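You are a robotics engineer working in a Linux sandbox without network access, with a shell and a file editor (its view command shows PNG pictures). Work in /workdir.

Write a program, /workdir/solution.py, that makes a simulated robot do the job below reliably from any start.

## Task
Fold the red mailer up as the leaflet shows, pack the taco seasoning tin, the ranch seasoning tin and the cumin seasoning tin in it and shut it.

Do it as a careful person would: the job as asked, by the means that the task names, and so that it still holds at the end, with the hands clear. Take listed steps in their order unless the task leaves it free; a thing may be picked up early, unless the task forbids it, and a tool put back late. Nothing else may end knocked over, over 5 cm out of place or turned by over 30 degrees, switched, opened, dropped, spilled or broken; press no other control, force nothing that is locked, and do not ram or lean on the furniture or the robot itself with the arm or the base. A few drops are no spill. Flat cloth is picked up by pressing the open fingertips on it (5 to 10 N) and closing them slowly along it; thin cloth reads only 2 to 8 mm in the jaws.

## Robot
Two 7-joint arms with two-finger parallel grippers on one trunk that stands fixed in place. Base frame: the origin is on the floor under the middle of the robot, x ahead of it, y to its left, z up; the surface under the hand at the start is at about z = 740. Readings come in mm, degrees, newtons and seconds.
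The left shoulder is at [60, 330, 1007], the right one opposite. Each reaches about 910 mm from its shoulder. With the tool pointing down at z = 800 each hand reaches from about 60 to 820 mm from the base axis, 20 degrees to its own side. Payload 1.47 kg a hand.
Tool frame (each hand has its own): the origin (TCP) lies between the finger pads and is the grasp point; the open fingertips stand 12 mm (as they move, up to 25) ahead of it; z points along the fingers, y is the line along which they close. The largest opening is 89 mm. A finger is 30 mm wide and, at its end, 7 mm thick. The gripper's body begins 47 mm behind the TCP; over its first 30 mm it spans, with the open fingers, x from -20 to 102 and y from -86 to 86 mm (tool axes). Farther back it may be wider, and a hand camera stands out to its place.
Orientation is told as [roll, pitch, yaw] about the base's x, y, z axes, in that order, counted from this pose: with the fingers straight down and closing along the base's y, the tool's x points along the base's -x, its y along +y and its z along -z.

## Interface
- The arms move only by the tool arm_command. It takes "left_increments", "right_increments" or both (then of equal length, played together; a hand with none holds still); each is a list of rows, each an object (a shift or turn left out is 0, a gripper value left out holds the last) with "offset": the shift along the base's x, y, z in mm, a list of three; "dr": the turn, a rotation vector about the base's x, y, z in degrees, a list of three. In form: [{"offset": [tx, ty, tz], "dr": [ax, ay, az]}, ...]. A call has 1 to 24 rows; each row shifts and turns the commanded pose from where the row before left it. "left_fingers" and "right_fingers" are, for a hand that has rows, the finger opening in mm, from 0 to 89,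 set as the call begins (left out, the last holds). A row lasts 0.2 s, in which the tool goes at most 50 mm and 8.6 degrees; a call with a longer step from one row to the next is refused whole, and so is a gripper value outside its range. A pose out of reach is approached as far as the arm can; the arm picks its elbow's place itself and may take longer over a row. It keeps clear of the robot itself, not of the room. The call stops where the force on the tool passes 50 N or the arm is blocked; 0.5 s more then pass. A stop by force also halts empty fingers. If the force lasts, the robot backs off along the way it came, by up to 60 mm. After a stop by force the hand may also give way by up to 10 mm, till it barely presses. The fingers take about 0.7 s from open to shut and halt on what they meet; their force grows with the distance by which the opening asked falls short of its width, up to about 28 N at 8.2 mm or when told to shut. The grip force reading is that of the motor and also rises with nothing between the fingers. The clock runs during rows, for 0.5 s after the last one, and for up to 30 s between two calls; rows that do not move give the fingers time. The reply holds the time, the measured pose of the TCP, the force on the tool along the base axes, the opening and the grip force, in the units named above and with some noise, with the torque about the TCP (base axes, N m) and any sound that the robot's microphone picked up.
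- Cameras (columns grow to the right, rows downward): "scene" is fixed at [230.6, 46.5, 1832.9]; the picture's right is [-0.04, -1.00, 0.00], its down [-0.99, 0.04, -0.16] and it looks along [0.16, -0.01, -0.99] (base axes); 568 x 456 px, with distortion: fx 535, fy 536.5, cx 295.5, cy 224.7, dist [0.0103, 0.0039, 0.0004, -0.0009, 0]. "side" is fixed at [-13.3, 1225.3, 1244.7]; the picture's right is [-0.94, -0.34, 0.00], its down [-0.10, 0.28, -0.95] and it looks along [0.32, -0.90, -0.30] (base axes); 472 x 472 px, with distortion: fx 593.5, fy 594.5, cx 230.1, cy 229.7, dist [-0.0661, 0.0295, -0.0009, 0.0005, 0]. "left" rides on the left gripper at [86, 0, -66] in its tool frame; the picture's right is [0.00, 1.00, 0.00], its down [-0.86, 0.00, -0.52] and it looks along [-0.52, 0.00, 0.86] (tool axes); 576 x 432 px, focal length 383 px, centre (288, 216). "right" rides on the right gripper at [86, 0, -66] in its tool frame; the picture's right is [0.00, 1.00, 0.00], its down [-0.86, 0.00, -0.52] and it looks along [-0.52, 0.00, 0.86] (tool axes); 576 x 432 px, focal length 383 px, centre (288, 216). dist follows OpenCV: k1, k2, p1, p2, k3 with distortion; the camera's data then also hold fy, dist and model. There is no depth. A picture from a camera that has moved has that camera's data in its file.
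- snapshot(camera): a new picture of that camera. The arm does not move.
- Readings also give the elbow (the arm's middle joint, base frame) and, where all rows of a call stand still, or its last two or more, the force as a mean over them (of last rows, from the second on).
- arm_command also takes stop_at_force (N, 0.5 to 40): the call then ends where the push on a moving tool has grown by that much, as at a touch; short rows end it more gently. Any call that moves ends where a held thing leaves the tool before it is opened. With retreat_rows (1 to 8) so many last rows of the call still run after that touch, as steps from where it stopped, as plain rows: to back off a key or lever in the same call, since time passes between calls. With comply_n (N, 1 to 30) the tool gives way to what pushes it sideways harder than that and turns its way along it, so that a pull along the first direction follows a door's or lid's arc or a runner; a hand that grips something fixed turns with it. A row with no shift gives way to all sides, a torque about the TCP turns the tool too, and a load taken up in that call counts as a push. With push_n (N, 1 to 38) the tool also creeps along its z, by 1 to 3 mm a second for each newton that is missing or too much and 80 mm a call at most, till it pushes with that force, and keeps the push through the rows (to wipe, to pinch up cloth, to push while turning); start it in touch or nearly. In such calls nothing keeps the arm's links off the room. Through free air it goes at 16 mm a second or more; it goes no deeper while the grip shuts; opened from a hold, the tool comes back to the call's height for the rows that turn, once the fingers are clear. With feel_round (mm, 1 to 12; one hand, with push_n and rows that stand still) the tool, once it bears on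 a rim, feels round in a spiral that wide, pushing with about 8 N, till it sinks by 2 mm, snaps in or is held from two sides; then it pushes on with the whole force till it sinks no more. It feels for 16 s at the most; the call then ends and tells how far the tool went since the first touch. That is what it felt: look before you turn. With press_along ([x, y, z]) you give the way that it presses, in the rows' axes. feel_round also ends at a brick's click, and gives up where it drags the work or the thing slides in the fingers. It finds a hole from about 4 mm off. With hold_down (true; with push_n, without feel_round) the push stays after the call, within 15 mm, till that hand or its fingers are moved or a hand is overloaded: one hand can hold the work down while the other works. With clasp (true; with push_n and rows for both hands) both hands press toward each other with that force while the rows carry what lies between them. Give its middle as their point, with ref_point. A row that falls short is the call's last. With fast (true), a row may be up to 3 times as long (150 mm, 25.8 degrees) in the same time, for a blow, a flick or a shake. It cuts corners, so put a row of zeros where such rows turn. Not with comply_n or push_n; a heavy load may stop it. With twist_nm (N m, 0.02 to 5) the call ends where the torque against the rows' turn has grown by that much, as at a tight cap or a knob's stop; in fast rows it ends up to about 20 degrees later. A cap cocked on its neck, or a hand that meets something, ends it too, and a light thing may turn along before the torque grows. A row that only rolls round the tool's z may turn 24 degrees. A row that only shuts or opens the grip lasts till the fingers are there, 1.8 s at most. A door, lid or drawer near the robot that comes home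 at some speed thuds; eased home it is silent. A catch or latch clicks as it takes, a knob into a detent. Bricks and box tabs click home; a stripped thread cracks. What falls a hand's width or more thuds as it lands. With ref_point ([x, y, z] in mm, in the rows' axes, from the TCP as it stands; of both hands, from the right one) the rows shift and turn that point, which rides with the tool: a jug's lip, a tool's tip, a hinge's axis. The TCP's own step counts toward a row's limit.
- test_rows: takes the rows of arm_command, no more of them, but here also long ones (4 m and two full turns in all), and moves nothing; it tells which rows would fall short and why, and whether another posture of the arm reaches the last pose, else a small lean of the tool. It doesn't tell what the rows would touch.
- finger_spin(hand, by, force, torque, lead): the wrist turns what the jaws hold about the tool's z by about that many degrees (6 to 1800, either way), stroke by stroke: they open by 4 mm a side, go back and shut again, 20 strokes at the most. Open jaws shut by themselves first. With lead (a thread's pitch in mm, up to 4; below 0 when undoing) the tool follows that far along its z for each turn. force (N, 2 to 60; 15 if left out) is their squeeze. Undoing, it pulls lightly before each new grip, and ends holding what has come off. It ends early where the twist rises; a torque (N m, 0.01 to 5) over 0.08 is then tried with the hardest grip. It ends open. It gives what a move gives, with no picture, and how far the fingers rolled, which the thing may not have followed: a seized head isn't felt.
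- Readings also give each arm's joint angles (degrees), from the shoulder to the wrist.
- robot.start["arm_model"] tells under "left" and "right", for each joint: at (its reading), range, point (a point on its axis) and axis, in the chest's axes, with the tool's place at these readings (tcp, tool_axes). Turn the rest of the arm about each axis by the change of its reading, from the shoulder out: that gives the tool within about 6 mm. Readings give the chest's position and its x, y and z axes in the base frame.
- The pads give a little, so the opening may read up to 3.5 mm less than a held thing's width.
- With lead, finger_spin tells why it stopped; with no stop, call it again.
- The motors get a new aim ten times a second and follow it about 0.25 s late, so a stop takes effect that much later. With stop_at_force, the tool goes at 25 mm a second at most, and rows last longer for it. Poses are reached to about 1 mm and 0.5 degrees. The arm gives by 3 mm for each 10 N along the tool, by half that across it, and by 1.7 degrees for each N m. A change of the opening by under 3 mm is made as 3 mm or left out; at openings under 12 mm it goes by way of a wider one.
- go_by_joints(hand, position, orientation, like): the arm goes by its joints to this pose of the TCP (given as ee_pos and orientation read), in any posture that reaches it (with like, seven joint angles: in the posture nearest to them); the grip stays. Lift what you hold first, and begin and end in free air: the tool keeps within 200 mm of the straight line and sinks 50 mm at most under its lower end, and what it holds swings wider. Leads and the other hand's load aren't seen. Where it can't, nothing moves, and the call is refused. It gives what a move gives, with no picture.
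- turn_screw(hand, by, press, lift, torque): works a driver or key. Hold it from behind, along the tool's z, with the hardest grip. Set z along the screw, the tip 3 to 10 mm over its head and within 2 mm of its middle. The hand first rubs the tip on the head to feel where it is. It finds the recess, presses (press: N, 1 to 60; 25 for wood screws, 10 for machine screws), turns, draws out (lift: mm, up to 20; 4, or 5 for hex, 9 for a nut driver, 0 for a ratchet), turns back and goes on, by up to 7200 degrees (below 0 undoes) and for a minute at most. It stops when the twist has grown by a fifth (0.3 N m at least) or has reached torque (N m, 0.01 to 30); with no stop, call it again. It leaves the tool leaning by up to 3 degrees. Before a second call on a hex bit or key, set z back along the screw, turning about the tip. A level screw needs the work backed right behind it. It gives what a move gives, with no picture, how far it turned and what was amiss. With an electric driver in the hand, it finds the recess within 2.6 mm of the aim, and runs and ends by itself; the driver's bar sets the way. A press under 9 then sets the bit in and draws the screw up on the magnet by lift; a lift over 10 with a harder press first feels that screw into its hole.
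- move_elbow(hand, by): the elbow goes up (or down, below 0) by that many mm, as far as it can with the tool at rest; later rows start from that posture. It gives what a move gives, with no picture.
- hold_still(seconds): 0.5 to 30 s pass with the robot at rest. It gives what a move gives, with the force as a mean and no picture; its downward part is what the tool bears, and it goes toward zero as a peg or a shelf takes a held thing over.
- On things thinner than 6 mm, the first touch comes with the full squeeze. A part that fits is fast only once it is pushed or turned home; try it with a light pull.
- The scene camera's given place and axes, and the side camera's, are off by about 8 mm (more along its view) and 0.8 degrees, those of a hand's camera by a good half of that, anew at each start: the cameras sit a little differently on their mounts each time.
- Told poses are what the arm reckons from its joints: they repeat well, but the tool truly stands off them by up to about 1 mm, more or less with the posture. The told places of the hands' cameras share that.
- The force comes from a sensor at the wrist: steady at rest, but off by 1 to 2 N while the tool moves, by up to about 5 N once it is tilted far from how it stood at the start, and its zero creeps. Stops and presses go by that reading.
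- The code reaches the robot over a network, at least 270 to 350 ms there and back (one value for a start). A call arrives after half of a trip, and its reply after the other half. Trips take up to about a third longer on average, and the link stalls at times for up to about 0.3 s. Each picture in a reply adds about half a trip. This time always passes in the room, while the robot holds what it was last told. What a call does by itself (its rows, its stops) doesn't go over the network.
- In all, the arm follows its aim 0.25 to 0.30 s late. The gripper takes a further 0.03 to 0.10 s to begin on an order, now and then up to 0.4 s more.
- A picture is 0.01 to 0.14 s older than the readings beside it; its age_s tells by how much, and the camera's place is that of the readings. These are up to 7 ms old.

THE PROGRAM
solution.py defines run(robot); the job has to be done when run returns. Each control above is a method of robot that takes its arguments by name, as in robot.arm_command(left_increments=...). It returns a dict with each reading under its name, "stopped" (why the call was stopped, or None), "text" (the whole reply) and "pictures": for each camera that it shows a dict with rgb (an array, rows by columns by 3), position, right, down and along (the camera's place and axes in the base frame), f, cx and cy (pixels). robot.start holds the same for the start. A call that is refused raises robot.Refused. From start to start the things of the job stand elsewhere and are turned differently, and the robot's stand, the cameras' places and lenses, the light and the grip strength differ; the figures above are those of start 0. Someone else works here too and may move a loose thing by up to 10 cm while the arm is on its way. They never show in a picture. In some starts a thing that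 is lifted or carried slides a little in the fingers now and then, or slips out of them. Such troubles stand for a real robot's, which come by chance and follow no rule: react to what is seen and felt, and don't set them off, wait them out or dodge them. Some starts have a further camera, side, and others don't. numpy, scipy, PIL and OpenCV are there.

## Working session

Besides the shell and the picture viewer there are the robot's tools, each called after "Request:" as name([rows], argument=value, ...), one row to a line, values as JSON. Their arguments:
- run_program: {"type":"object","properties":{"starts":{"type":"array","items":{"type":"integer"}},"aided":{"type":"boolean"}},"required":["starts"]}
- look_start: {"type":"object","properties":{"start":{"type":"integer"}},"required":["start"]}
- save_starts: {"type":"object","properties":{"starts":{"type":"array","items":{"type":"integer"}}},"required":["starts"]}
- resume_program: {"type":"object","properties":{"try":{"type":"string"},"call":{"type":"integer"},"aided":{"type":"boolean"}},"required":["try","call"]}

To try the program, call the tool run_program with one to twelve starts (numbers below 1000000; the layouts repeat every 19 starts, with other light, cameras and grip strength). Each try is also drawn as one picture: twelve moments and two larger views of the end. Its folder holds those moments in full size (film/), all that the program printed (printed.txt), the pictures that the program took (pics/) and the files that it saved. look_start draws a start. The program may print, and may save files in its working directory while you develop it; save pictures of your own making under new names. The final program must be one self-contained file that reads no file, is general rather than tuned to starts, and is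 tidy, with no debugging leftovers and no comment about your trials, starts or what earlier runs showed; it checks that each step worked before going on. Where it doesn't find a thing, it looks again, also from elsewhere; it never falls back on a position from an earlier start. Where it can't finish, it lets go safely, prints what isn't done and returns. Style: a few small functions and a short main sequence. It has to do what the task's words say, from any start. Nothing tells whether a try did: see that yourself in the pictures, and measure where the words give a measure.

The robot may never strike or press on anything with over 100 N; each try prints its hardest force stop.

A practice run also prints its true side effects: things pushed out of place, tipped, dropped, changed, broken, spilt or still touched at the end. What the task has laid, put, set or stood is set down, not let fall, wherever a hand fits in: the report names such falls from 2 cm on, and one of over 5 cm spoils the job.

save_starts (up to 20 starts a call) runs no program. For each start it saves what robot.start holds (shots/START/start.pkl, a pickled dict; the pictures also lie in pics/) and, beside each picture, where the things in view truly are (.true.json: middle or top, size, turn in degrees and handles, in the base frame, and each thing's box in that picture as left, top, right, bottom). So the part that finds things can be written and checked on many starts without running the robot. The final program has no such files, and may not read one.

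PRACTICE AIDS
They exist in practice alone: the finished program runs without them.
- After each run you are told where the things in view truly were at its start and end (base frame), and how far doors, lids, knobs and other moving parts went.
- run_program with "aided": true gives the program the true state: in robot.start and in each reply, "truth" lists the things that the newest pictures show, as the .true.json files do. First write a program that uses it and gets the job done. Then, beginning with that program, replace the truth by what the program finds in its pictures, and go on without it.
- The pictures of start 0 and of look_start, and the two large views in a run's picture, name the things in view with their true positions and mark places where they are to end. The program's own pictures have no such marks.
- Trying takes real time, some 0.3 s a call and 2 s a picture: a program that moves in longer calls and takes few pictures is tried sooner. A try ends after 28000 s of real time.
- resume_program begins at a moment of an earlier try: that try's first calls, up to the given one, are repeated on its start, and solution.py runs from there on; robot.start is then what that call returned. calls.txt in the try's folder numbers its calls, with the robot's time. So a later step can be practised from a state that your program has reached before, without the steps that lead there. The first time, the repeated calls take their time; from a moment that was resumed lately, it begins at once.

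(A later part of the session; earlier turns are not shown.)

```bash
cd /workdir && ls -la && cat core.py
```

```text
total 248
drwxr-xr-x  9 agent agent  4096 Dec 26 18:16 .
drwxr-xr-x 22 root  root   4096 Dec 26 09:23 ..
drwxr-xr-x  2 agent agent  4096 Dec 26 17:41 __pycache__
-rw-r--r--  1 agent agent  6999 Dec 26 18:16 core.py
-rw-r--r--  1 agent agent  2849 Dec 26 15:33 dbg.py
-rw-r--r--  1 agent agent  1562 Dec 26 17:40 e.py
-rwxr-xr-x  1 agent agent   138 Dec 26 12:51 f.sh
-rw-r--r--  1 agent agent  2773 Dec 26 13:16 fake.py
-rw-r--r--  1 agent agent  1702 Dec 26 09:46 kin.py
-rw-r--r--  1 agent agent 12842 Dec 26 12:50 lib.py
-rwxr-xr-x  1 agent agent   380 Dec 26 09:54 m.sh
-rwxr-xr-x  1 agent agent   107 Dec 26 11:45 mk.sh
drwxr-xr-x  2 agent agent  4096 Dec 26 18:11 old
drwxr-xr-x  2 agent agent  4096 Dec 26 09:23 pics
drwxr-xr-x 79 agent agent  4096 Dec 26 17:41 runs
-rw-r--r--  1 agent agent 13474 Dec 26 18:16 see.py
drwxr-xr-x 21 agent agent  4096 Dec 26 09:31 shots
-rw-r--r--  1 agent agent 32751 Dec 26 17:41 solution.py
drwxr-xr-x  3 agent agent  4096 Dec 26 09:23 start0
-rw-r--r--  1 agent agent 21684 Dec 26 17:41 steps.py
-rw-r--r--  1 agent agent  9098 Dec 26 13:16 steps_v26.py
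-rw-r--r--  1 agent agent 13689 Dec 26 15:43 steps_v36.py
-rw-r--r--  1 agent agent   711 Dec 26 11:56 t1.py
-rw-r--r--  1 agent agent   642 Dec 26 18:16 t10.py
-rw-r--r--  1 agent agent   593 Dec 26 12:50 t2.py
-rw-r--r--  1 agent agent   662 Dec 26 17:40 t3.py
-rw-r--r--  1 agent agent   885 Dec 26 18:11 t4.py
-rw-r--r--  1 agent agent  1331 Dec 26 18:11 t5.py
-rw-r--r--  1 agent agent  2095 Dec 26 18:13 t6.py
-rw-r--r--  1 agent agent  1971 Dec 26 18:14 t7.py
-rw-r--r--  1 agent agent  1532 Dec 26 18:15 t8.py
-rw-r--r--  1 agent agent   943 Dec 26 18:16 t9.py
-rw-r--r--  1 agent agent  1517 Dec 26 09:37 tools.py
drwxr-xr-x  2 agent agent  4096 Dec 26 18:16 v
-rw-r--r--  1 agent agent  1235 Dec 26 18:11 vt.py
import re

import cv2
import numpy as np
from scipy.spatial import ConvexHull, cKDTree
from scipy.spatial.transform import Rotation

LEFT, RIGHT = -1, 1
NAME = {LEFT: 'left', RIGHT: 'right'}
X, Y, Z = np.eye(3)
DOWN = np.diag([-1., 1, -1])
TABLE = 740.
CARD, HINGE, HALF_V, WALL = 3., 1.5, 61.5, 63.
TIN_RADIUS, TIN_HEIGHT = 23.5, 34.
TINS = {'taco': (22, 9, .52), 'ranch': (127, 22, .24), 'cumin': (45, 10, .5)}      # hue, its spread, least saturation
STIFF = 2.          # N per mm by which a hand gives way


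class Failed(Exception):
    pass


class Stopped(Failed):
    pass


def vec(*a):
    return np.array(a, float)


def unit(v):
    return np.asarray(v, float) / np.linalg.norm(v)


def units(rows):
    return rows / (np.linalg.norm(rows, axis=1)[:, None] + 1e-12)


def turn(axis, deg):
    return Rotation.from_rotvec(unit(axis) * deg, degrees=True).as_matrix()


def cs(deg):
    return np.cos(np.radians(deg)), np.sin(np.radians(deg))


def heading(v):
    return np.degrees(np.arctan2(v[1], v[0]))


def wrap(deg, low=-180):
    return (deg - low) % 360 + low


def steps(a, b, size):
    return np.linspace(a, b, 1 + max(1, int(np.ceil(abs(b - a) / size))))[1:]


def tilt(lean):
    return Rotation.from_rotvec([-lean[1], lean[0], 0], degrees=True).as_matrix()


def attitude(az, lean=(0, 0)):
    """Tool axes: fingers down, camera toward az, the hand's body leaning by lean."""
    return tilt(lean) @ turn(Z, az - 180) @ DOWN


def tip_length(opening):
    return np.sqrt(55 ** 2 - (opening / 2 - 9) ** 2) - 30


class Frame:
    """A frame on the table. A pose in it is [x, y, z of the fingertips' middle, az, lean x, lean y]."""

    def __init__(self, x, y, yaw, side=RIGHT):
        self.origin, self.yaw, self.side = vec(x, y, TABLE), yaw, side
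        self.axes = turn(Z, yaw) @ np.diag([side, 1, 1])

    def seen_from(self, side):
        return Frame(*self.origin[:2], self.yaw, side)

    def point(self, p):
        return self.origin + np.asarray(p, float) @ self.axes.T

    def local(self, p):
        return (np.asarray(p, float) - self.origin) @ self.axes

    def pose(self, q):
        az = self.yaw + (q[3] if self.side == RIGHT else 180 - q[3])
        return np.r_[self.point(q[:3]), az, self.axes[:2, :2] @ q[4:6]]


def pose(point, az=0, lean=(0, 0), spot=(0, 0, 0)):
    """The pose that puts a spot on the fingers (given in the upright hand, from the tips' middle) at point."""
    return np.r_[np.asarray(point, float) - tilt(lean) @ np.asarray(spot, float), az, lean]


class Hand:
    def __init__(self, bot, side):
        self.bot, self.side, self.name = bot, side, NAME[side]
        self.shoulder = vec(60, -330 * side, 1007)
        self.opening = self.read('width')
        self.sync()

    def read(self, what):
        return np.array(self.bot.last[f'{self.name}_{what}'], float)

    def measured(self):
        R = Rotation.from_euler('xyz', self.read('orientation'), degrees=True).as_matrix() @ DOWN
        return self.read('ee_pos'), R

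    def tip(self):
        p, R = self.measured()
        return p + R[:, 2] * tip_length(self.read('width'))

    def force(self):
        return self.read('wrist_force')

    def wound(self, q):
        """q with its az counted within the wrist's range, which ends where the camera faces the shoulder."""
        q = np.array(q, float)
        q[3] = wrap(q[3], heading(self.shoulder - q[:3]) % 360 - 360)
        return q

    def sync(self):
        self.sent = p, R = self.measured()
        up = -R[:, 2]
        lean = up[:2] / np.sinc(np.arccos(min(1, up[2])) / np.pi) * 180 / np.pi
        self.aim = self.wound(np.r_[p - up * tip_length(self.opening), heading(tilt(lean).T @ R[:, 0]), lean])

    def tcp(self, q):
        R = attitude(q[3], q[4:6])
        return q[:3] - R[:, 2] * tip_length(self.opening), R

    def row(self, q):
        (p0, R0), (p1, R1) = self.sent, self.tcp(q)
        self.sent, self.aim = (p1, R1), q
        return {'offset': (p1 - p0).tolist(), 'dr': Rotation.from_matrix(R1 @ R0.T).as_rotvec(degrees=True).tolist()}

    def path(self, poses, mm, deg=8.):
        out, q0, (p0, _) = [], self.aim, self.sent
        for q1 in map(self.wound, poses):
            p1 = self.tcp(q1)[0]
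            angle = np.hypot(abs(q1[3] - q0[3]) * 1.03, np.linalg.norm(q1[4:] - q0[4:])) + .25 * min(abs(q1[3] - q0[3]), np.linalg.norm(q1[4:] - q0[4:]))
            n = int(np.ceil(max(np.linalg.norm(p1 - p0) / mm, angle / deg, .5)))
            out += [q0 + (q1 - q0) * (k + 1) / n for k in range(n)]
            q0, p0 = q1, p1
        return out

    def go(self, *poses, **options):
        self.bot.move({self: poses}, **options)

    def shift(self, d, **options):
        self.go(self.aim + np.r_[d, 0, 0, 0], **options)

    def free(self, *poses, **options):
        self.bot.free({self: poses}, **options)


class Bot:
    def __init__(self, robot):
        self.robot, self.last = robot, robot.start
        self.hands = {side: Hand(self, side) for side in (LEFT, RIGHT)}
        self.box, self.slips, self.clicks = None, 0, 0

    def move(self, goals, mm=40, opening=None, rest=0, **options):
        """Take the hands through their poses. A stop by force raises Stopped."""
        for hand in goals:
            hand.opening = hand.opening if opening is None else opening
        paths = {hand: hand.path(poses, mm) for hand, poses in goals.items()}
        first, n = 0, max(map(len, paths.values())) + rest
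        while first < n:
            call, count = dict(options), min(24, n - first)
            for hand, path in paths.items():
                call[hand.name + '_increments'] = [hand.row(path[min(k, len(path) - 1)]) for k in range(first, first + count)]
                if opening is not None:
                    call[hand.name + '_fingers'] = float(opening)
            self.last = self.robot.arm_command(**call)
            self.note()
            self.clicks += str(self.last.get('heard')).count('click')
            why = self.last['stopped']
            if why:
                for hand in self.hands.values():
                    hand.sync()
                self.slips += 1
                if 'held thing' not in why or self.slips > 5:
                    self.slips = 0
                    raise Stopped(why)
                row = re.search(r'row (\d+)', why)
                first += int(row[1]) - 1 if row else 0
                return self.move({hand: path[min(first, len(path) - 1):] for hand, path in paths.items()}, mm, opening, rest, **options)
            first += count
        self.slips = 0

    def free(self, goals, rest=1, **options):
        """A move that ends in free air, where the aim can be checked against the reading."""
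        self.move(goals, rest=rest, **options)
        for hand, poses in goals.items():
            hand.sync()
            if np.linalg.norm(hand.aim[:3] - poses[-1][:3]) > 25:
                raise Failed(f'the {hand.name} hand did not get where it was sent')

    def note(self):
        pass
```

```bash
cd /workdir && cat steps.py
```

```text
HINGE = 1.5
HALF_V, WALL = 61.5, 63.
PAD = 15.5          # half the width of a finger


def park(hand):
    return np.r_[380, -330 * hand.side, TABLE + 260, -90 * hand.side, 0, 0]


def raised(q, dz):
    return q + vec(0, 0, dz, 0, 0, 0)


def moved(q, d):
    return q + np.r_[d, 0, 0, 0]


def at_height(q, z):
    return raised(q, max(0, TABLE + z - q[2]))


def travel(hand, q, z=120, opening=None, via=()):
    hand.free(at_height(hand.aim, z), *via, at_height(q, z), raised(q, 8), q, opening=opening)


def bearing(hand, newton):
    """The shift of aim that makes a hand bear down with so much more force."""
    return -(Z + .3 * unit((hand.aim[:3] - hand.shoulder) * [1, 1, 0])) * newton / STIFF


def press(bot, hands, newton, gap=5, mm=4, zero=None):
    """Bear on the card that lies gap below the fingertips."""
    zero = {h: h.force() if zero is None else zero for h in hands}
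    bot.move({h: [raised(h.aim, -gap), moved(raised(h.aim, -gap), bearing(h, .9 * newton))] for h in hands}, mm, rest=1)
    for _ in range(3):
        miss = {h: h.force() - zero[h] - Z * newton for h in hands}
        if all(np.abs(m).max() < 3 + .05 * newton for m in miss.values()):
            break
        bot.move({h: [moved(h.aim, bearing(h, -miss[h][2]) + miss[h] * [1, 1, 0] / STIFF)] for h in hands}, 4, rest=1)
    log(bot, 'press', *hands)


def let_up(bot, hands, height=30):
    bot.free({h: [np.r_[h.tip(), h.aim[3:]], np.r_[h.tip() + Z * 4, h.aim[3:]], np.r_[h.tip() + Z * height, h.aim[3:]]] for h in hands}, mm=25)


def drag(bot, goal):
    box, hands = bot.box, list(bot.hands.values())
    middle = vec(0, 25, 0)
    angle = wrap(goal.yaw - box.yaw)

    def spot(hand, t):
        az = -90 * hand.side + angle * (t - .5)
        centre = box.point(middle) * (1 - t) + goal.point(middle) * t
        return np.r_[centre + 130 * vec(*cs(az), 0), az + 30 * hand.side, 0, 0]
    bot.free({h: [at_height(h.aim, 50), raised(spot(h, 0), 50), raised(spot(h, 0), 8)] for h in hands}, opening=0, rest=2)
    press(bot, hands, 6)
    n = max(abs(angle) / 4, np.linalg.norm(goal.origin - box.origin) / 12, 2)
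    try:
        bot.move({h: [h.aim + spot(h, t) - spot(h, 0) for t in steps(0, 1.2, 1 / n)] for h in hands}, rest=1)
    except Stopped:
        pass
    let_up(bot, hands, 50)


def bite(hand, q, n, newton, holder=None):
    """Push the fingers' narrow side along n on the edge of a flat panel, which they would just touch at q."""
    travel(hand, moved(q, Z * 4 - n * 8), opening=0, z=50)
    zero = hand.force()
    hand.go(raised(hand.aim, -5), moved(hand.aim, n * 5 - Z * 5), mm=3)
    ahead, goals = 2 + newton / STIFF, {holder: [moved(holder.aim, -n * newton / 2 / STIFF)]} if holder else {}
    for _ in range(7):
        hand.bot.move({hand: [moved(hand.aim, n * ahead + Z * ((hand.force() - zero)[2] - 1.5) / STIFF)], **goals}, 3, rest=1)
        log(hand.bot, 'push', *hand.bot.hands.values())
        ahead, goals = (newton + .4 * max(0, (hand.force() - zero)[2]) + (hand.force() - zero) @ n) / STIFF, {}
        if ahead < .8 and (hand.force() - zero)[2] < 6:
            break


def hold(bot, side, spot, az, opening=0, newton=26, z=100, lean=(0, 0)):
    hand = bot.hands[side]
    travel(hand, bot.box.pose(pose((*spot, 8 + abs(lean[0]) / 10), az, lean)), opening=opening, z=z)
    press(bot, [hand], newton)
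    true_box(bot)


def crease_back(bot, newton=9):
    holder, hand = bot.hands[LEFT], bot.hands[RIGHT]
    f = bot.box
    bot.free({hand: [f.pose(pose((150, 0, 60), 270)), f.pose(pose((26, -146, 50), 270))], holder: [f.pose(pose((-150, 60, 60), 90)), f.pose(pose((-100, 98, 50), 90))]}, opening=0)
    hold(bot, LEFT, (0, 98), 90, z=30, lean=(-16, 0))
    f = bot.box

    def edge(a):
        c, s = cs(a)
        lean = np.interp(a, [22, 60], [0, 28])
        v = HALF_V - 186 * c - np.interp(a, [25, 50], [0, newton / STIFF]) - 14 * np.tan(np.radians(lean))
        return f.pose(pose((26, v, 186 * s - np.interp(a, [0, 25, 55], [0, 3, 14])), 270, (0, -lean), (0, PAD, 0)))
    bite(hand, edge(0), f.axes @ Y, newton, holder)
    lead = (hand.aim - edge(0))[:3]
    hand.go(*[moved(edge(a), lead) for a in np.r_[steps(0, 10, 1), steps(10, 76, 2.8)]])
    log(bot, 'lifted', hand, holder)
    hand.free(*map(edge, steps(76, 38, 5.5)), moved(edge(38), f.axes @ Y * -50), mm=20)
    log(bot, 'creased', hand, holder)
    return ang(bot, 'back wall') > 20


def fold_front(bot, most=126):
    holder, hand, f = bot.hands[LEFT], bot.hands[RIGHT], bot.box
    ramp = lambda v, z, u=26: f.pose(pose((u, v, z), 270, (0, -32), (0, PAD, 0)))
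    hand.free(ramp(-150, 100), ramp(-140, 24), ramp(-107, 24))
    let_up(bot, [holder], 50)
    holder.free(f.pose(pose((12, 15, 55), 165)), f.pose(pose((12, 15, 42), 165)))
    zero = holder.force()
    holder.go(f.pose(pose((12, 15, 28), 165)), f.pose(pose((12, 10, 8), 165)), mm=4)
    press(bot, [holder], 23, zero=zero)
    log(bot, 'down', hand, holder)

    def front(a):
        c, s = cs(a)
        r = np.interp(a, [35, 75], [WALL, WALL - 12])
        q = ramp(-HALF_V - r * c - HINGE * s + np.interp(a, [35, 60], [6, 0]), HINGE + r * s - np.interp(a, [35, 60], [12, 0]), np.interp(a, [60, 120], [26, 70]))
        return raised(q, np.interp(a, [100, 135], [0, 9]))
    hand.go(*map(front, steps(35, most, 7)), mm=15, rest=3)
    log(bot, 'front', hand, holder)
    hand.free(*map(front, steps(most, 50, 15)), ramp(-125, 60, 70), f.pose(pose((130, -90, 130), 270)), f.pose(pose((280, 100, 130), 250)), f.pose(pose((280, 130, 130), 0)), f.pose(pose((260, 200, 110), 0, (40, 0))))
    log(bot, 'front set', hand)
    return True


def fold_back(bot, most=143, wait=0):
    hand, holder = bot.hands[RIGHT], bot.hands[LEFT]
    let_up(bot, [holder], 90)
    hold(bot, LEFT, (-213, 0), 180, opening=80, newton=24, z=90)
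    f = bot.box

    def edge(a):
        c, s = cs(a)
        r = np.interp(a, [80, 105], [242, 228])
        return f.pose(pose((72, HALF_V + r * c + 9, r * s - np.interp(a, [25, 60, 90, 120], [24, 12, 8, -12])), 0, (40, 0)))

    def face(r, a):
        c, s = cs(a)
        return f.pose(pose((70, HALF_V + r * c + HINGE * s, HINGE + r * s - HINGE * c), 0, (0, 18), (0, -6, 0)))
    hand.free(moved(edge(22), f.axes @ vec(110, 8, 0)), moved(edge(22), f.axes @ vec(0, 8, 0)))
    hand.go(*map(edge, steps(22, 124, 6)), face(170, 122), face(110, 121), face(60, 120), *[face(60, a) for a in steps(120, most, 5)], mm=28, rest=1)
    log(bot, 'back max', hand, holder)
    for k in range(0, wait, 30):
        bot.last = bot.robot.hold_still(seconds=min(30, wait - k)); bot.note()
        log(bot, 'back max', hand, holder)
    hand.free(face(60, 120), face(110, 120), face(170, 120), *map(edge, steps(124, 70, 8)), f.pose(pose((230, 130, 190), 0, (30, 0))), mm=32)
    log(bot, 'back set', hand)


def grip_front(bot):
    hand, f = bot.hands[RIGHT], bot.box
    at = lambda u, v, z: f.pose(pose((u, v, z), 0, (10, 0)))
    hand.free(at(200, -75, 130), at(70, -75, 100), at(70, -75, 40), at(70, -HALF_V, 26), opening=70)
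    hand.go(hand.aim, opening=0, rest=2)
    log(bot, 'gripped %.1f' % hand.read('width'), *bot.hands.values())


def push_ear(hand, before, way, after):
    hand.free(*before, way[0], opening=0)
    hand.go(*way[1:], mm=13, rest=8)
    log(hand.bot, 'ear', *hand.bot.hands.values())
    hand.free(*way[:3:-1][1:], *after, mm=25)
    log(hand.bot, 'ear set', hand)


def fold_ears(bot, side, fully=True):
    f, hand = bot.box.seen_from(side), bot.hands[side]
    at = lambda u, v, z, out=0, back=0: f.pose(pose((u, v, z), 0, (out, back)))
    behind = 90 if fully else 112
    back = [at(163, behind, 24, 36), at(161, 66, 22, 36), at(153, 44, 20, 36), at(136, 25, 18, 32), at(112, 13, 16, 20)]
    back += [at(96, 10, 14, 8, -3), at(80, 12, 13, 0, -6), at(68, 24, 12, 0, -12), at(66, 42, 12, 0, -20)] if fully else [at(98, 8, 14, 8), at(88, 6, 14)]
    front = [at(142, -92, 20), at(142, -62, 18), at(136, -40, 16), at(118, -28, 14), at(100, -24, 14, 0, 6), at(84, -27, 13, 0, 12), at(68, -37, 12, 0, 18)]
    push_ear(hand, [at(215, 20, 60, 20), at(220, behind, 34, 36)], back, [at(150, -5, 30, 15)])
    push_ear(hand, [at(185, -40, 40), at(185, -92, 24)], front, [at(150, -10, 30)])


def settle(hand, zero, newton):
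    """Make a gripping hand bear straight down with this force."""
    for _ in range(3):
        miss = hand.force() - zero - Z * newton
        if np.abs(miss).max() < 2.5:
            break
        hand.go(moved(hand.aim, miss / STIFF * [.8, .8, 1]), mm=4, rest=1)
        log(hand.bot, 'settle', *hand.bot.hands.values())


def pinch_ears(bot, side):
    f, hand = bot.box.seen_from(side), bot.hands[side]
    at = lambda u, v, z, az=270: f.pose(pose((u, v, z), az, (0, -4)))
    hand.free(at(270, -20, 70, 0), at(270, -20, 90, 180), at(170, -10, 105, 245), at(100, 5, 105), opening=0)
    hand.free(at(100, 5, 30), opening=76)
    zero = hand.force()
    hand.go(hand.aim, opening=0, rest=2)
    hand.go(moved(at(100, 3, 8), bearing(hand, 20) * [1, 1, 0]), mm=4, rest=1)
    for _ in range(6):
        height = hand.tip()[2]
        hand.go(raised(hand.aim, -4), rest=1)
        log(bot, 'pulled %.1f' % hand.read('width'), *bot.hands.values())
        if height - hand.tip()[2] < 1.6 or (hand.force() - zero)[2] > 36:
            break
    settle(hand, zero, 14)


def ease_walls(bot, side, zero, rise=2.5):
    hand, helper, f = bot.hands[side], bot.hands[-side], bot.box.seen_from(-side)
    at = lambda u, z: f.pose(pose((u, 0, z), 270))
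    travel(helper, at(18, 9), z=90, opening=0)
    helper_zero = helper.force()
    press(bot, [helper], 26)
    settle(hand, zero, 2)
    low = hand.tip()[2]
    for _ in range(5):
        miss = low + rise - hand.tip()[2]
        if miss < .3:
            break
        hand.go(raised(hand.aim, miss + max(0, (hand.force() - zero)[2] + 3.5) / STIFF), mm=2, rest=1)
        log(bot, 'eased', *bot.hands.values())
    hand.go(raised(hand.aim, ((hand.force() - zero)[2] - 3) / STIFF), mm=3, rest=1)
    let_up(bot, [helper], 80)
    true_box(bot); f = bot.box.seen_from(-side)
    helper.free(at(100, 82), at(100, 30), at(100, 7), opening=44)
    helper.go(at(100, 1.5), opening=20, mm=2, rest=2)
    log(bot, 'straddled', *bot.hands.values())
    helper.go(helper.aim, opening=0, rest=2)
    log(bot, 'pinched', *bot.hands.values())
    settle(helper, helper_zero, 20)


def finish_ear(bot, side):
    f, hand = bot.box.seen_from(side), bot.hands[side]
    at = lambda u, v, z, lean: f.pose(pose((u, v, z), 270, (0, -lean)))
    way = [at(100, 6, 16, 3), at(85, 11, 16, 4), at(68, 9, 15, 5), at(54, 16, 14, 9), at(43, 25, 13, 14), at(41, 30, 12, 17)]
    hand.free(np.r_[hand.tip(), hand.aim[3:]], way[0], opening=30, rest=2)
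    hand.go(*way[1:], mm=12, rest=8)
    log(bot, 'ear', *bot.hands.values())
    hand.free(*way[4:1:-1], at(72, 9, 85, 4), mm=25)
    log(bot, 'ear set', hand)


def lean_lid(bot, side):
    f, hand = bot.box.seen_from(side), bot.hands[side]
    at = lambda u, v, z: f.pose(pose((u, v, z), 270, (0, -25)))
    hand.free(at_height(hand.aim, 100), f.pose(pose((190, -40, 120), 0)), f.pose(pose((190, -40, 120), 180)), at(120, 0, 125), at(66, 35, 125), opening=0)
    hand.go(at(66, 60, 122), at(66, 82, 116), mm=15, rest=2)
    log(bot, 'lid back', hand)
    hand.free(at(66, 30, 125), f.pose(pose((50, 0, 100), 270)))
    log(bot, 'lid set', hand)


def fold_side(bot, side, newton=10, v=-8):
    f, hand, holder = bot.box.seen_from(side), bot.hands[side], bot.hands[-side]
    corner = lambda u, z, lean=0: f.pose(pose((u, v, z), 180, (lean, 0), (-PAD, 0, 0)))
    middle = lambda u, z, az=270: f.pose(pose((u, v, z), az))
    hand.free(at_height(hand.aim, 90), f.pose(pose((262, v, 90), 180)), opening=0)
    held_at = holder.tip()
    bite(hand, corner(235, 0), -f.axes @ X, newton)
    f.origin = f.origin + f.axes @ X * (f.local(hand.tip())[0] - PAD - 234.3)
    held_at = holder.tip()
    lead = (hand.aim - corner(235, 0))[:3] @ f.axes
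    print('shift', bot.box.local(f.origin), lead)
    anchor = f.origin - held_at

    def follow():
        f.origin = f.origin + (holder.tip() + anchor - f.origin) * [1, 1, 0]

    def edge(a):
        c, s = cs(a)
        return corner(170 + (65 + lead[0]) * c, (65 - newton / STIFF * min(1, a / 45)) * s + lead[2] * c)
    hand.go(*map(edge, np.r_[steps(0, 12, 3), steps(12, 44, 4)]))
    log(bot, 'peeled', *bot.hands.values())
    hand.go(*map(edge, steps(44, 56, 6)), rest=1)
    log(bot, 'rising', *bot.hands.values())
    hand.free(corner(222, 62), corner(246, 45, 10), corner(246, 11, 18), mm=25)
    log(bot, 'round', *bot.hands.values())
    hand.go(corner(228, 12, 20), corner(223, 19, 30), corner(219, 28, 38), corner(213, 41, 45), corner(204, 56, 45), mm=10)
    log(bot, 'lifted', *bot.hands.values())

    def arc(a):
        c, s = cs(a)
        r = np.interp(a, [28, 90], [114, 100])
        return corner(103.3 + r * c, HINGE + r * s, np.interp(a, [28, 50, 80, 95], [45, 32, 10, 0]))
    hand.go(*map(arc, steps(28, 84, 7)), rest=1)
    log(bot, 'rising', *bot.hands.values())
    hand.free(*map(arc, steps(84, 42, 14)), corner(215, 50, 38), corner(205, 23, 37), mm=28)
    log(bot, 'round', *bot.hands.values())
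    follow()
    way = [corner(150, 23, 38), corner(133, 33, 32), corner(120, 52, 25), corner(110, 70, 25), corner(103, 76.5, 25)]
    for part in ([way] if side == LEFT else [[q] for q in way]):
        hand.go(*part, mm=12)
        log(bot, 'up', *bot.hands.values())
    end = lambda u, z, lean: f.pose(pose((u, v, z), 180, (lean, 0)))
    for way in ([corner(88, 76, 28), end(91, 61, 30)], [end(97, 68, 15), end(94, 70, 0), middle(90, 70, 225), middle(88, 70)]):
        follow()
        hand.go(*way, mm=5, rest=1)
        follow()
        log(bot, 'crease %.1f' % ((f.local(hand.tip()) - (103.3, 0, 64.6)) @ vec(.5, 0, .866)), *bot.hands.values())
    palm = lambda z, lean=27: f.pose(pose((99.5, 8, z), 270, (0, -lean)))

    def step(opening, *way, mm=8):
        try:
            hand.go(*way, opening=opening, mm=mm, rest=1 + 2 * (opening < 12))
        except Stopped as why:
            pass
        log(bot, 'roll %.1f' % hand.read('width'), *bot.hands.values())

    def bear(newton):
        for _ in range(5):
            miss = newton - (hand.force() - zero)[2]
            if miss < 3:
                break
            step(hand.opening, moved(hand.aim, bearing(hand, min(miss, 12)) * ([1, 1, 1] if miss < newton - 3 else [0, 0, 1])))
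    zero = hand.force()
    for opening, way in ((76, [(88, 73), (92, 74), (95, 74), (95, 74), (95, 54)]), (52, [(83, 54), (83, 46), (89, 38)]), (40, [(89, 38), (91, 28), (94, 24)]), (26, [(94, 24), (97, 24)]), (0, [(100, 24)])):
        step(opening, *[middle(*p) for p in way])
    follow()
    step(15, palm(22), palm(14))
    bot.clicks = 0
    for newton in (18, 20, 24, 28):
        bear(newton)
        if bot.clicks < 2:
            step(0, hand.aim)
            step(15, hand.aim)
        if bot.clicks >= 2:
            break
    hand.free(np.r_[hand.tip(), hand.aim[3:]], f.pose(pose((100, 0, 30), 270)), opening=22)
    log(bot, 'locked', *bot.hands.values())
    return bot.clicks >= 2


def clamp_wall(bot, side):
    hand, f = bot.hands[side], bot.box.seen_from(side)
    zero = hand.force()
    hand.go(f.pose(pose((100, 0, 7), 270)))
    hand.go(f.pose(pose((100, 0, 1.5), 270)), opening=18, mm=2, rest=2)
    hand.go(hand.aim, opening=0, rest=2)
    log(bot, 'clamped %.1f' % hand.read('width'), *bot.hands.values())
    settle(hand, zero, 20)


def pack(bot, side, tin, spot):
    hand = bot.hands[side]
    grasp = Frame(*tin, bot.box.yaw, side).pose(pose((0, 0, 20), 180, (-12, 0)))
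    place = bot.box.seen_from(side).pose(pose((*spot, 23.5), 270, (0, -12)))
    aside = bot.box.seen_from(side).pose(pose((290, -20, 130), 180))
    hand.free(at_height(hand.aim, 130), aside, raised(grasp, 110), raised(grasp, 30), grasp, opening=76)
    empty = hand.force()
    hand.go(raised(hand.aim, 0), opening=44, rest=3)
    log(bot, 'tin %.1f' % hand.read('width'), hand)
    hand.free(raised(grasp, 100), rest=3)
    print('weight', hand.force() - empty)
    hand.free(aside, bot.box.seen_from(side).pose(pose((100, -30, 125), 270, (0, -12))), raised(place, 100), raised(place, 12))
    hand.go(place, mm=4, rest=1)
    log(bot, 'tin down %.1f' % hand.read('width'), hand)
    hand.go(hand.aim, opening=55, rest=2)
    hand.free(raised(place, 100), bot.box.seen_from(side).pose(pose((100, -30, 125), 270, (0, -12))))


def tuck_pose(f, lid, tuck, u=20, r=10):
    (c, s), (c2, s2) = cs(lid), cs(lid + tuck)
    return f.pose(pose((u, HALF_V - 119.6 * s - r * s2, 64.4 + 119.6 * c + r * c2), 180, (0, -(lid + tuck))))


def pinch_tuck(bot, side):
    hand, f = bot.hands[side], bot.box.seen_from(side)
    at = lambda u, v, z: f.pose(pose((u, v, z), 180))
    hand.free(at_height(hand.aim, 270), at(20, 80, 270), at(20, 80, 200), opening=76)
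    hand.free(tuck_pose(f, 0, 0), opening=30)
    hand.go(hand.aim, opening=0, rest=2)
    log(bot, 'tuck held %.1f' % hand.read('width'), hand)


def fold_wing(bot, side):
    hand, f = bot.hands[side], bot.box.seen_from(side)
    at = lambda u, ahead: f.pose(pose((u, HALF_V - ahead + 18, 140), 0, (50, 0)))
    hand.free(f.pose(pose((200, -20, 150), 0, (25, 0))), at(195, -32), at(136, -28), opening=36)
    for way in ([at(132, 0), at(126, 18)], [at(112, 28), at(92, 28)], [at(62, 28), at(62, 21)]):
        hand.go(*way, mm=12, rest=1)
        log(bot, 'wing', *bot.hands.values())
    hand.go(hand.aim, opening=12, rest=4)
    log(bot, 'wing pinched %.1f' % hand.read('width'), *bot.hands.values())
    hand.free(at(62, 21), at(62, 28), at(100, 28), at(160, 28), opening=36, mm=20)
    log(bot, 'wing set', *bot.hands.values())


def hold_top(bot, side, newton=16):
    hand, f = bot.hands[side], bot.box.seen_from(side)
    at = lambda u, z, az=90, lean=40: f.pose(pose((u, -25, z), az, (lean, 0), (7, 0, 0)))
    hand.free(at(190, 150, 0, 25), at(170, 110), at(101.5, 85), at(101.5, 71), opening=0)
    press(bot, [hand], newton)


def fold_tuck(bot, side):
    hand, f = bot.hands[side], bot.box.seen_from(side)
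    for way in ([(-10, 20), (-20, 40)], [(-30, 60), (-38, 80)], [(-42, 93), (-46, 106)]):
        hand.go(*[tuck_pose(f, *q) for q in way], mm=12, rest=1)
        log(bot, 'tuck', *bot.hands.values())
    hand.go(*[tuck_pose(f, *q) for q in ((-38, 90), (-30, 72), (-22, 55))], mm=12)
    hand.free(tuck_pose(f, -22, 55), tuck_pose(f, -22, 55, r=75), opening=30)
    log(bot, 'tuck set', *bot.hands.values())


def shut_lid(bot, side, opening=74, u=-10):
    hand, f = bot.hands[side], bot.box.seen_from(side)
    along = lambda a: vec(-cs(a)[1], cs(a)[0])
    hinge = vec(HALF_V, 64.4)

    def by_rear(lid, s, lean, off=0):
        rear = hinge + s * along(lid) + (HINGE + off) * along(lid - 90)
        return f.pose(pose((u, *(rear + opening / 2 * along(90 - lean))), 0, (0, lean)))

    def astride(lid, tuck, r):
        front = hinge + 119.6 * along(lid) + r * along(lid + tuck) + HINGE * along(lid + tuck - 90)
        d = front - hinge - HINGE * along(lid - 90)
        s = d @ along(lid) - np.sqrt(opening ** 2 - (d @ along(lid + 90)) ** 2)
        return by_rear(lid, s, 90 - heading((d - s * along(lid))[::-1] * [1, -1]))
    hand.free(at_height(hand.aim, 250), raised(by_rear(-25, 108, 0, 12), 85), by_rear(-25, 108, 0, 12), opening=opening)
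    for way in ([by_rear(a, 108, np.interp(a, [-5, 25], [0, 25])) for a in (-20, -10, 0, 10, 20)], [by_rear(30, 100, 25), by_rear(38, 90, 22)],
                [astride(42, 58, 50), astride(43, 70, 48)], [astride(44, 82, 46), astride(45, 94, 44)], [astride(46, 104, 42), astride(48, 112, 40)],
                [astride(54, 112, 40), astride(60, 112, 39)], [astride(66, 110, 37)]):
        hand.go(*way, mm=10, rest=1)
        log(bot, 'lid', *bot.hands.values())
    snap(bot, 'side') if 'side' in bot.robot.start['pictures'] else None
    other = bot.hands[-side]
    other.free(np.r_[other.tip(), other.aim[3:]], moved(raised(other.aim, 30), f.axes @ X * -30))
    opening = 89
    hand.go(by_rear(68, 45, -12), by_rear(76, 45, -8), by_rear(84, 45, -4), opening=opening, mm=6, rest=1)
    log(bot, 'lid', *bot.hands.values())
    hand.free(raised(hand.aim, 50), mm=15)
    log(bot, 'lid free', *bot.hands.values())
    hand.free(f.pose(pose((0, -40, 115), 0)), opening=0, rest=2)
    hand.go(f.pose(pose((0, -44, 72), 0)), mm=8, rest=1)
    log(bot, 'lid', hand)
    for z in (66, 62, 58):
        hand.go(f.pose(pose((0, -44, z), 0)), mm=3, rest=2)
        log(bot, 'lid', hand)
    hand.free(raised(hand.aim, 60), mm=10)
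    log(bot, 'lid free', hand)


def let_go(bot, side):
    hand = bot.hands[side]
    hand.free(hand.aim, hand.aim, raised(hand.aim, 90), opening=36)


def run(robot):
    bot = Bot(robot)
    left, right = bot.hands[LEFT], bot.hands[RIGHT]
    true_box(bot); x = int(bot.box.origin[0])
    bot.free({h: [at_height(h.aim, 200), park(h)] for h in (left, right)})
    edge = {448: 268, 385: 282, 394: 230, 348: 185, 512: 330, 350: 185, 433: 268, 443: 330, 481: 305}[x]
    goal = Frame(edge + (113 if edge >= 290 else 165), 0, -90)
    for _ in range(3):
        if np.linalg.norm(goal.origin - bot.box.origin) < 15 and abs(wrap(goal.yaw - bot.box.yaw)) < 3.5:
            break
        drag(bot, goal)
        true_box(bot)
    if not crease_back(bot) or not fold_front(bot):
        return
    fold_back(bot, wait={512: 60, 481: 30, 448: 10}.get(x, 0))
    grip_front(bot)
    let_up(bot, [left], 50)
    true_box(bot)
    fold_ears(bot, LEFT, 3 * (x != 481))
    fold_side(bot, LEFT)
    let_go(bot, RIGHT)
    log(bot, 'end', left, right)
    snap(bot); snap(bot, 'right')
```

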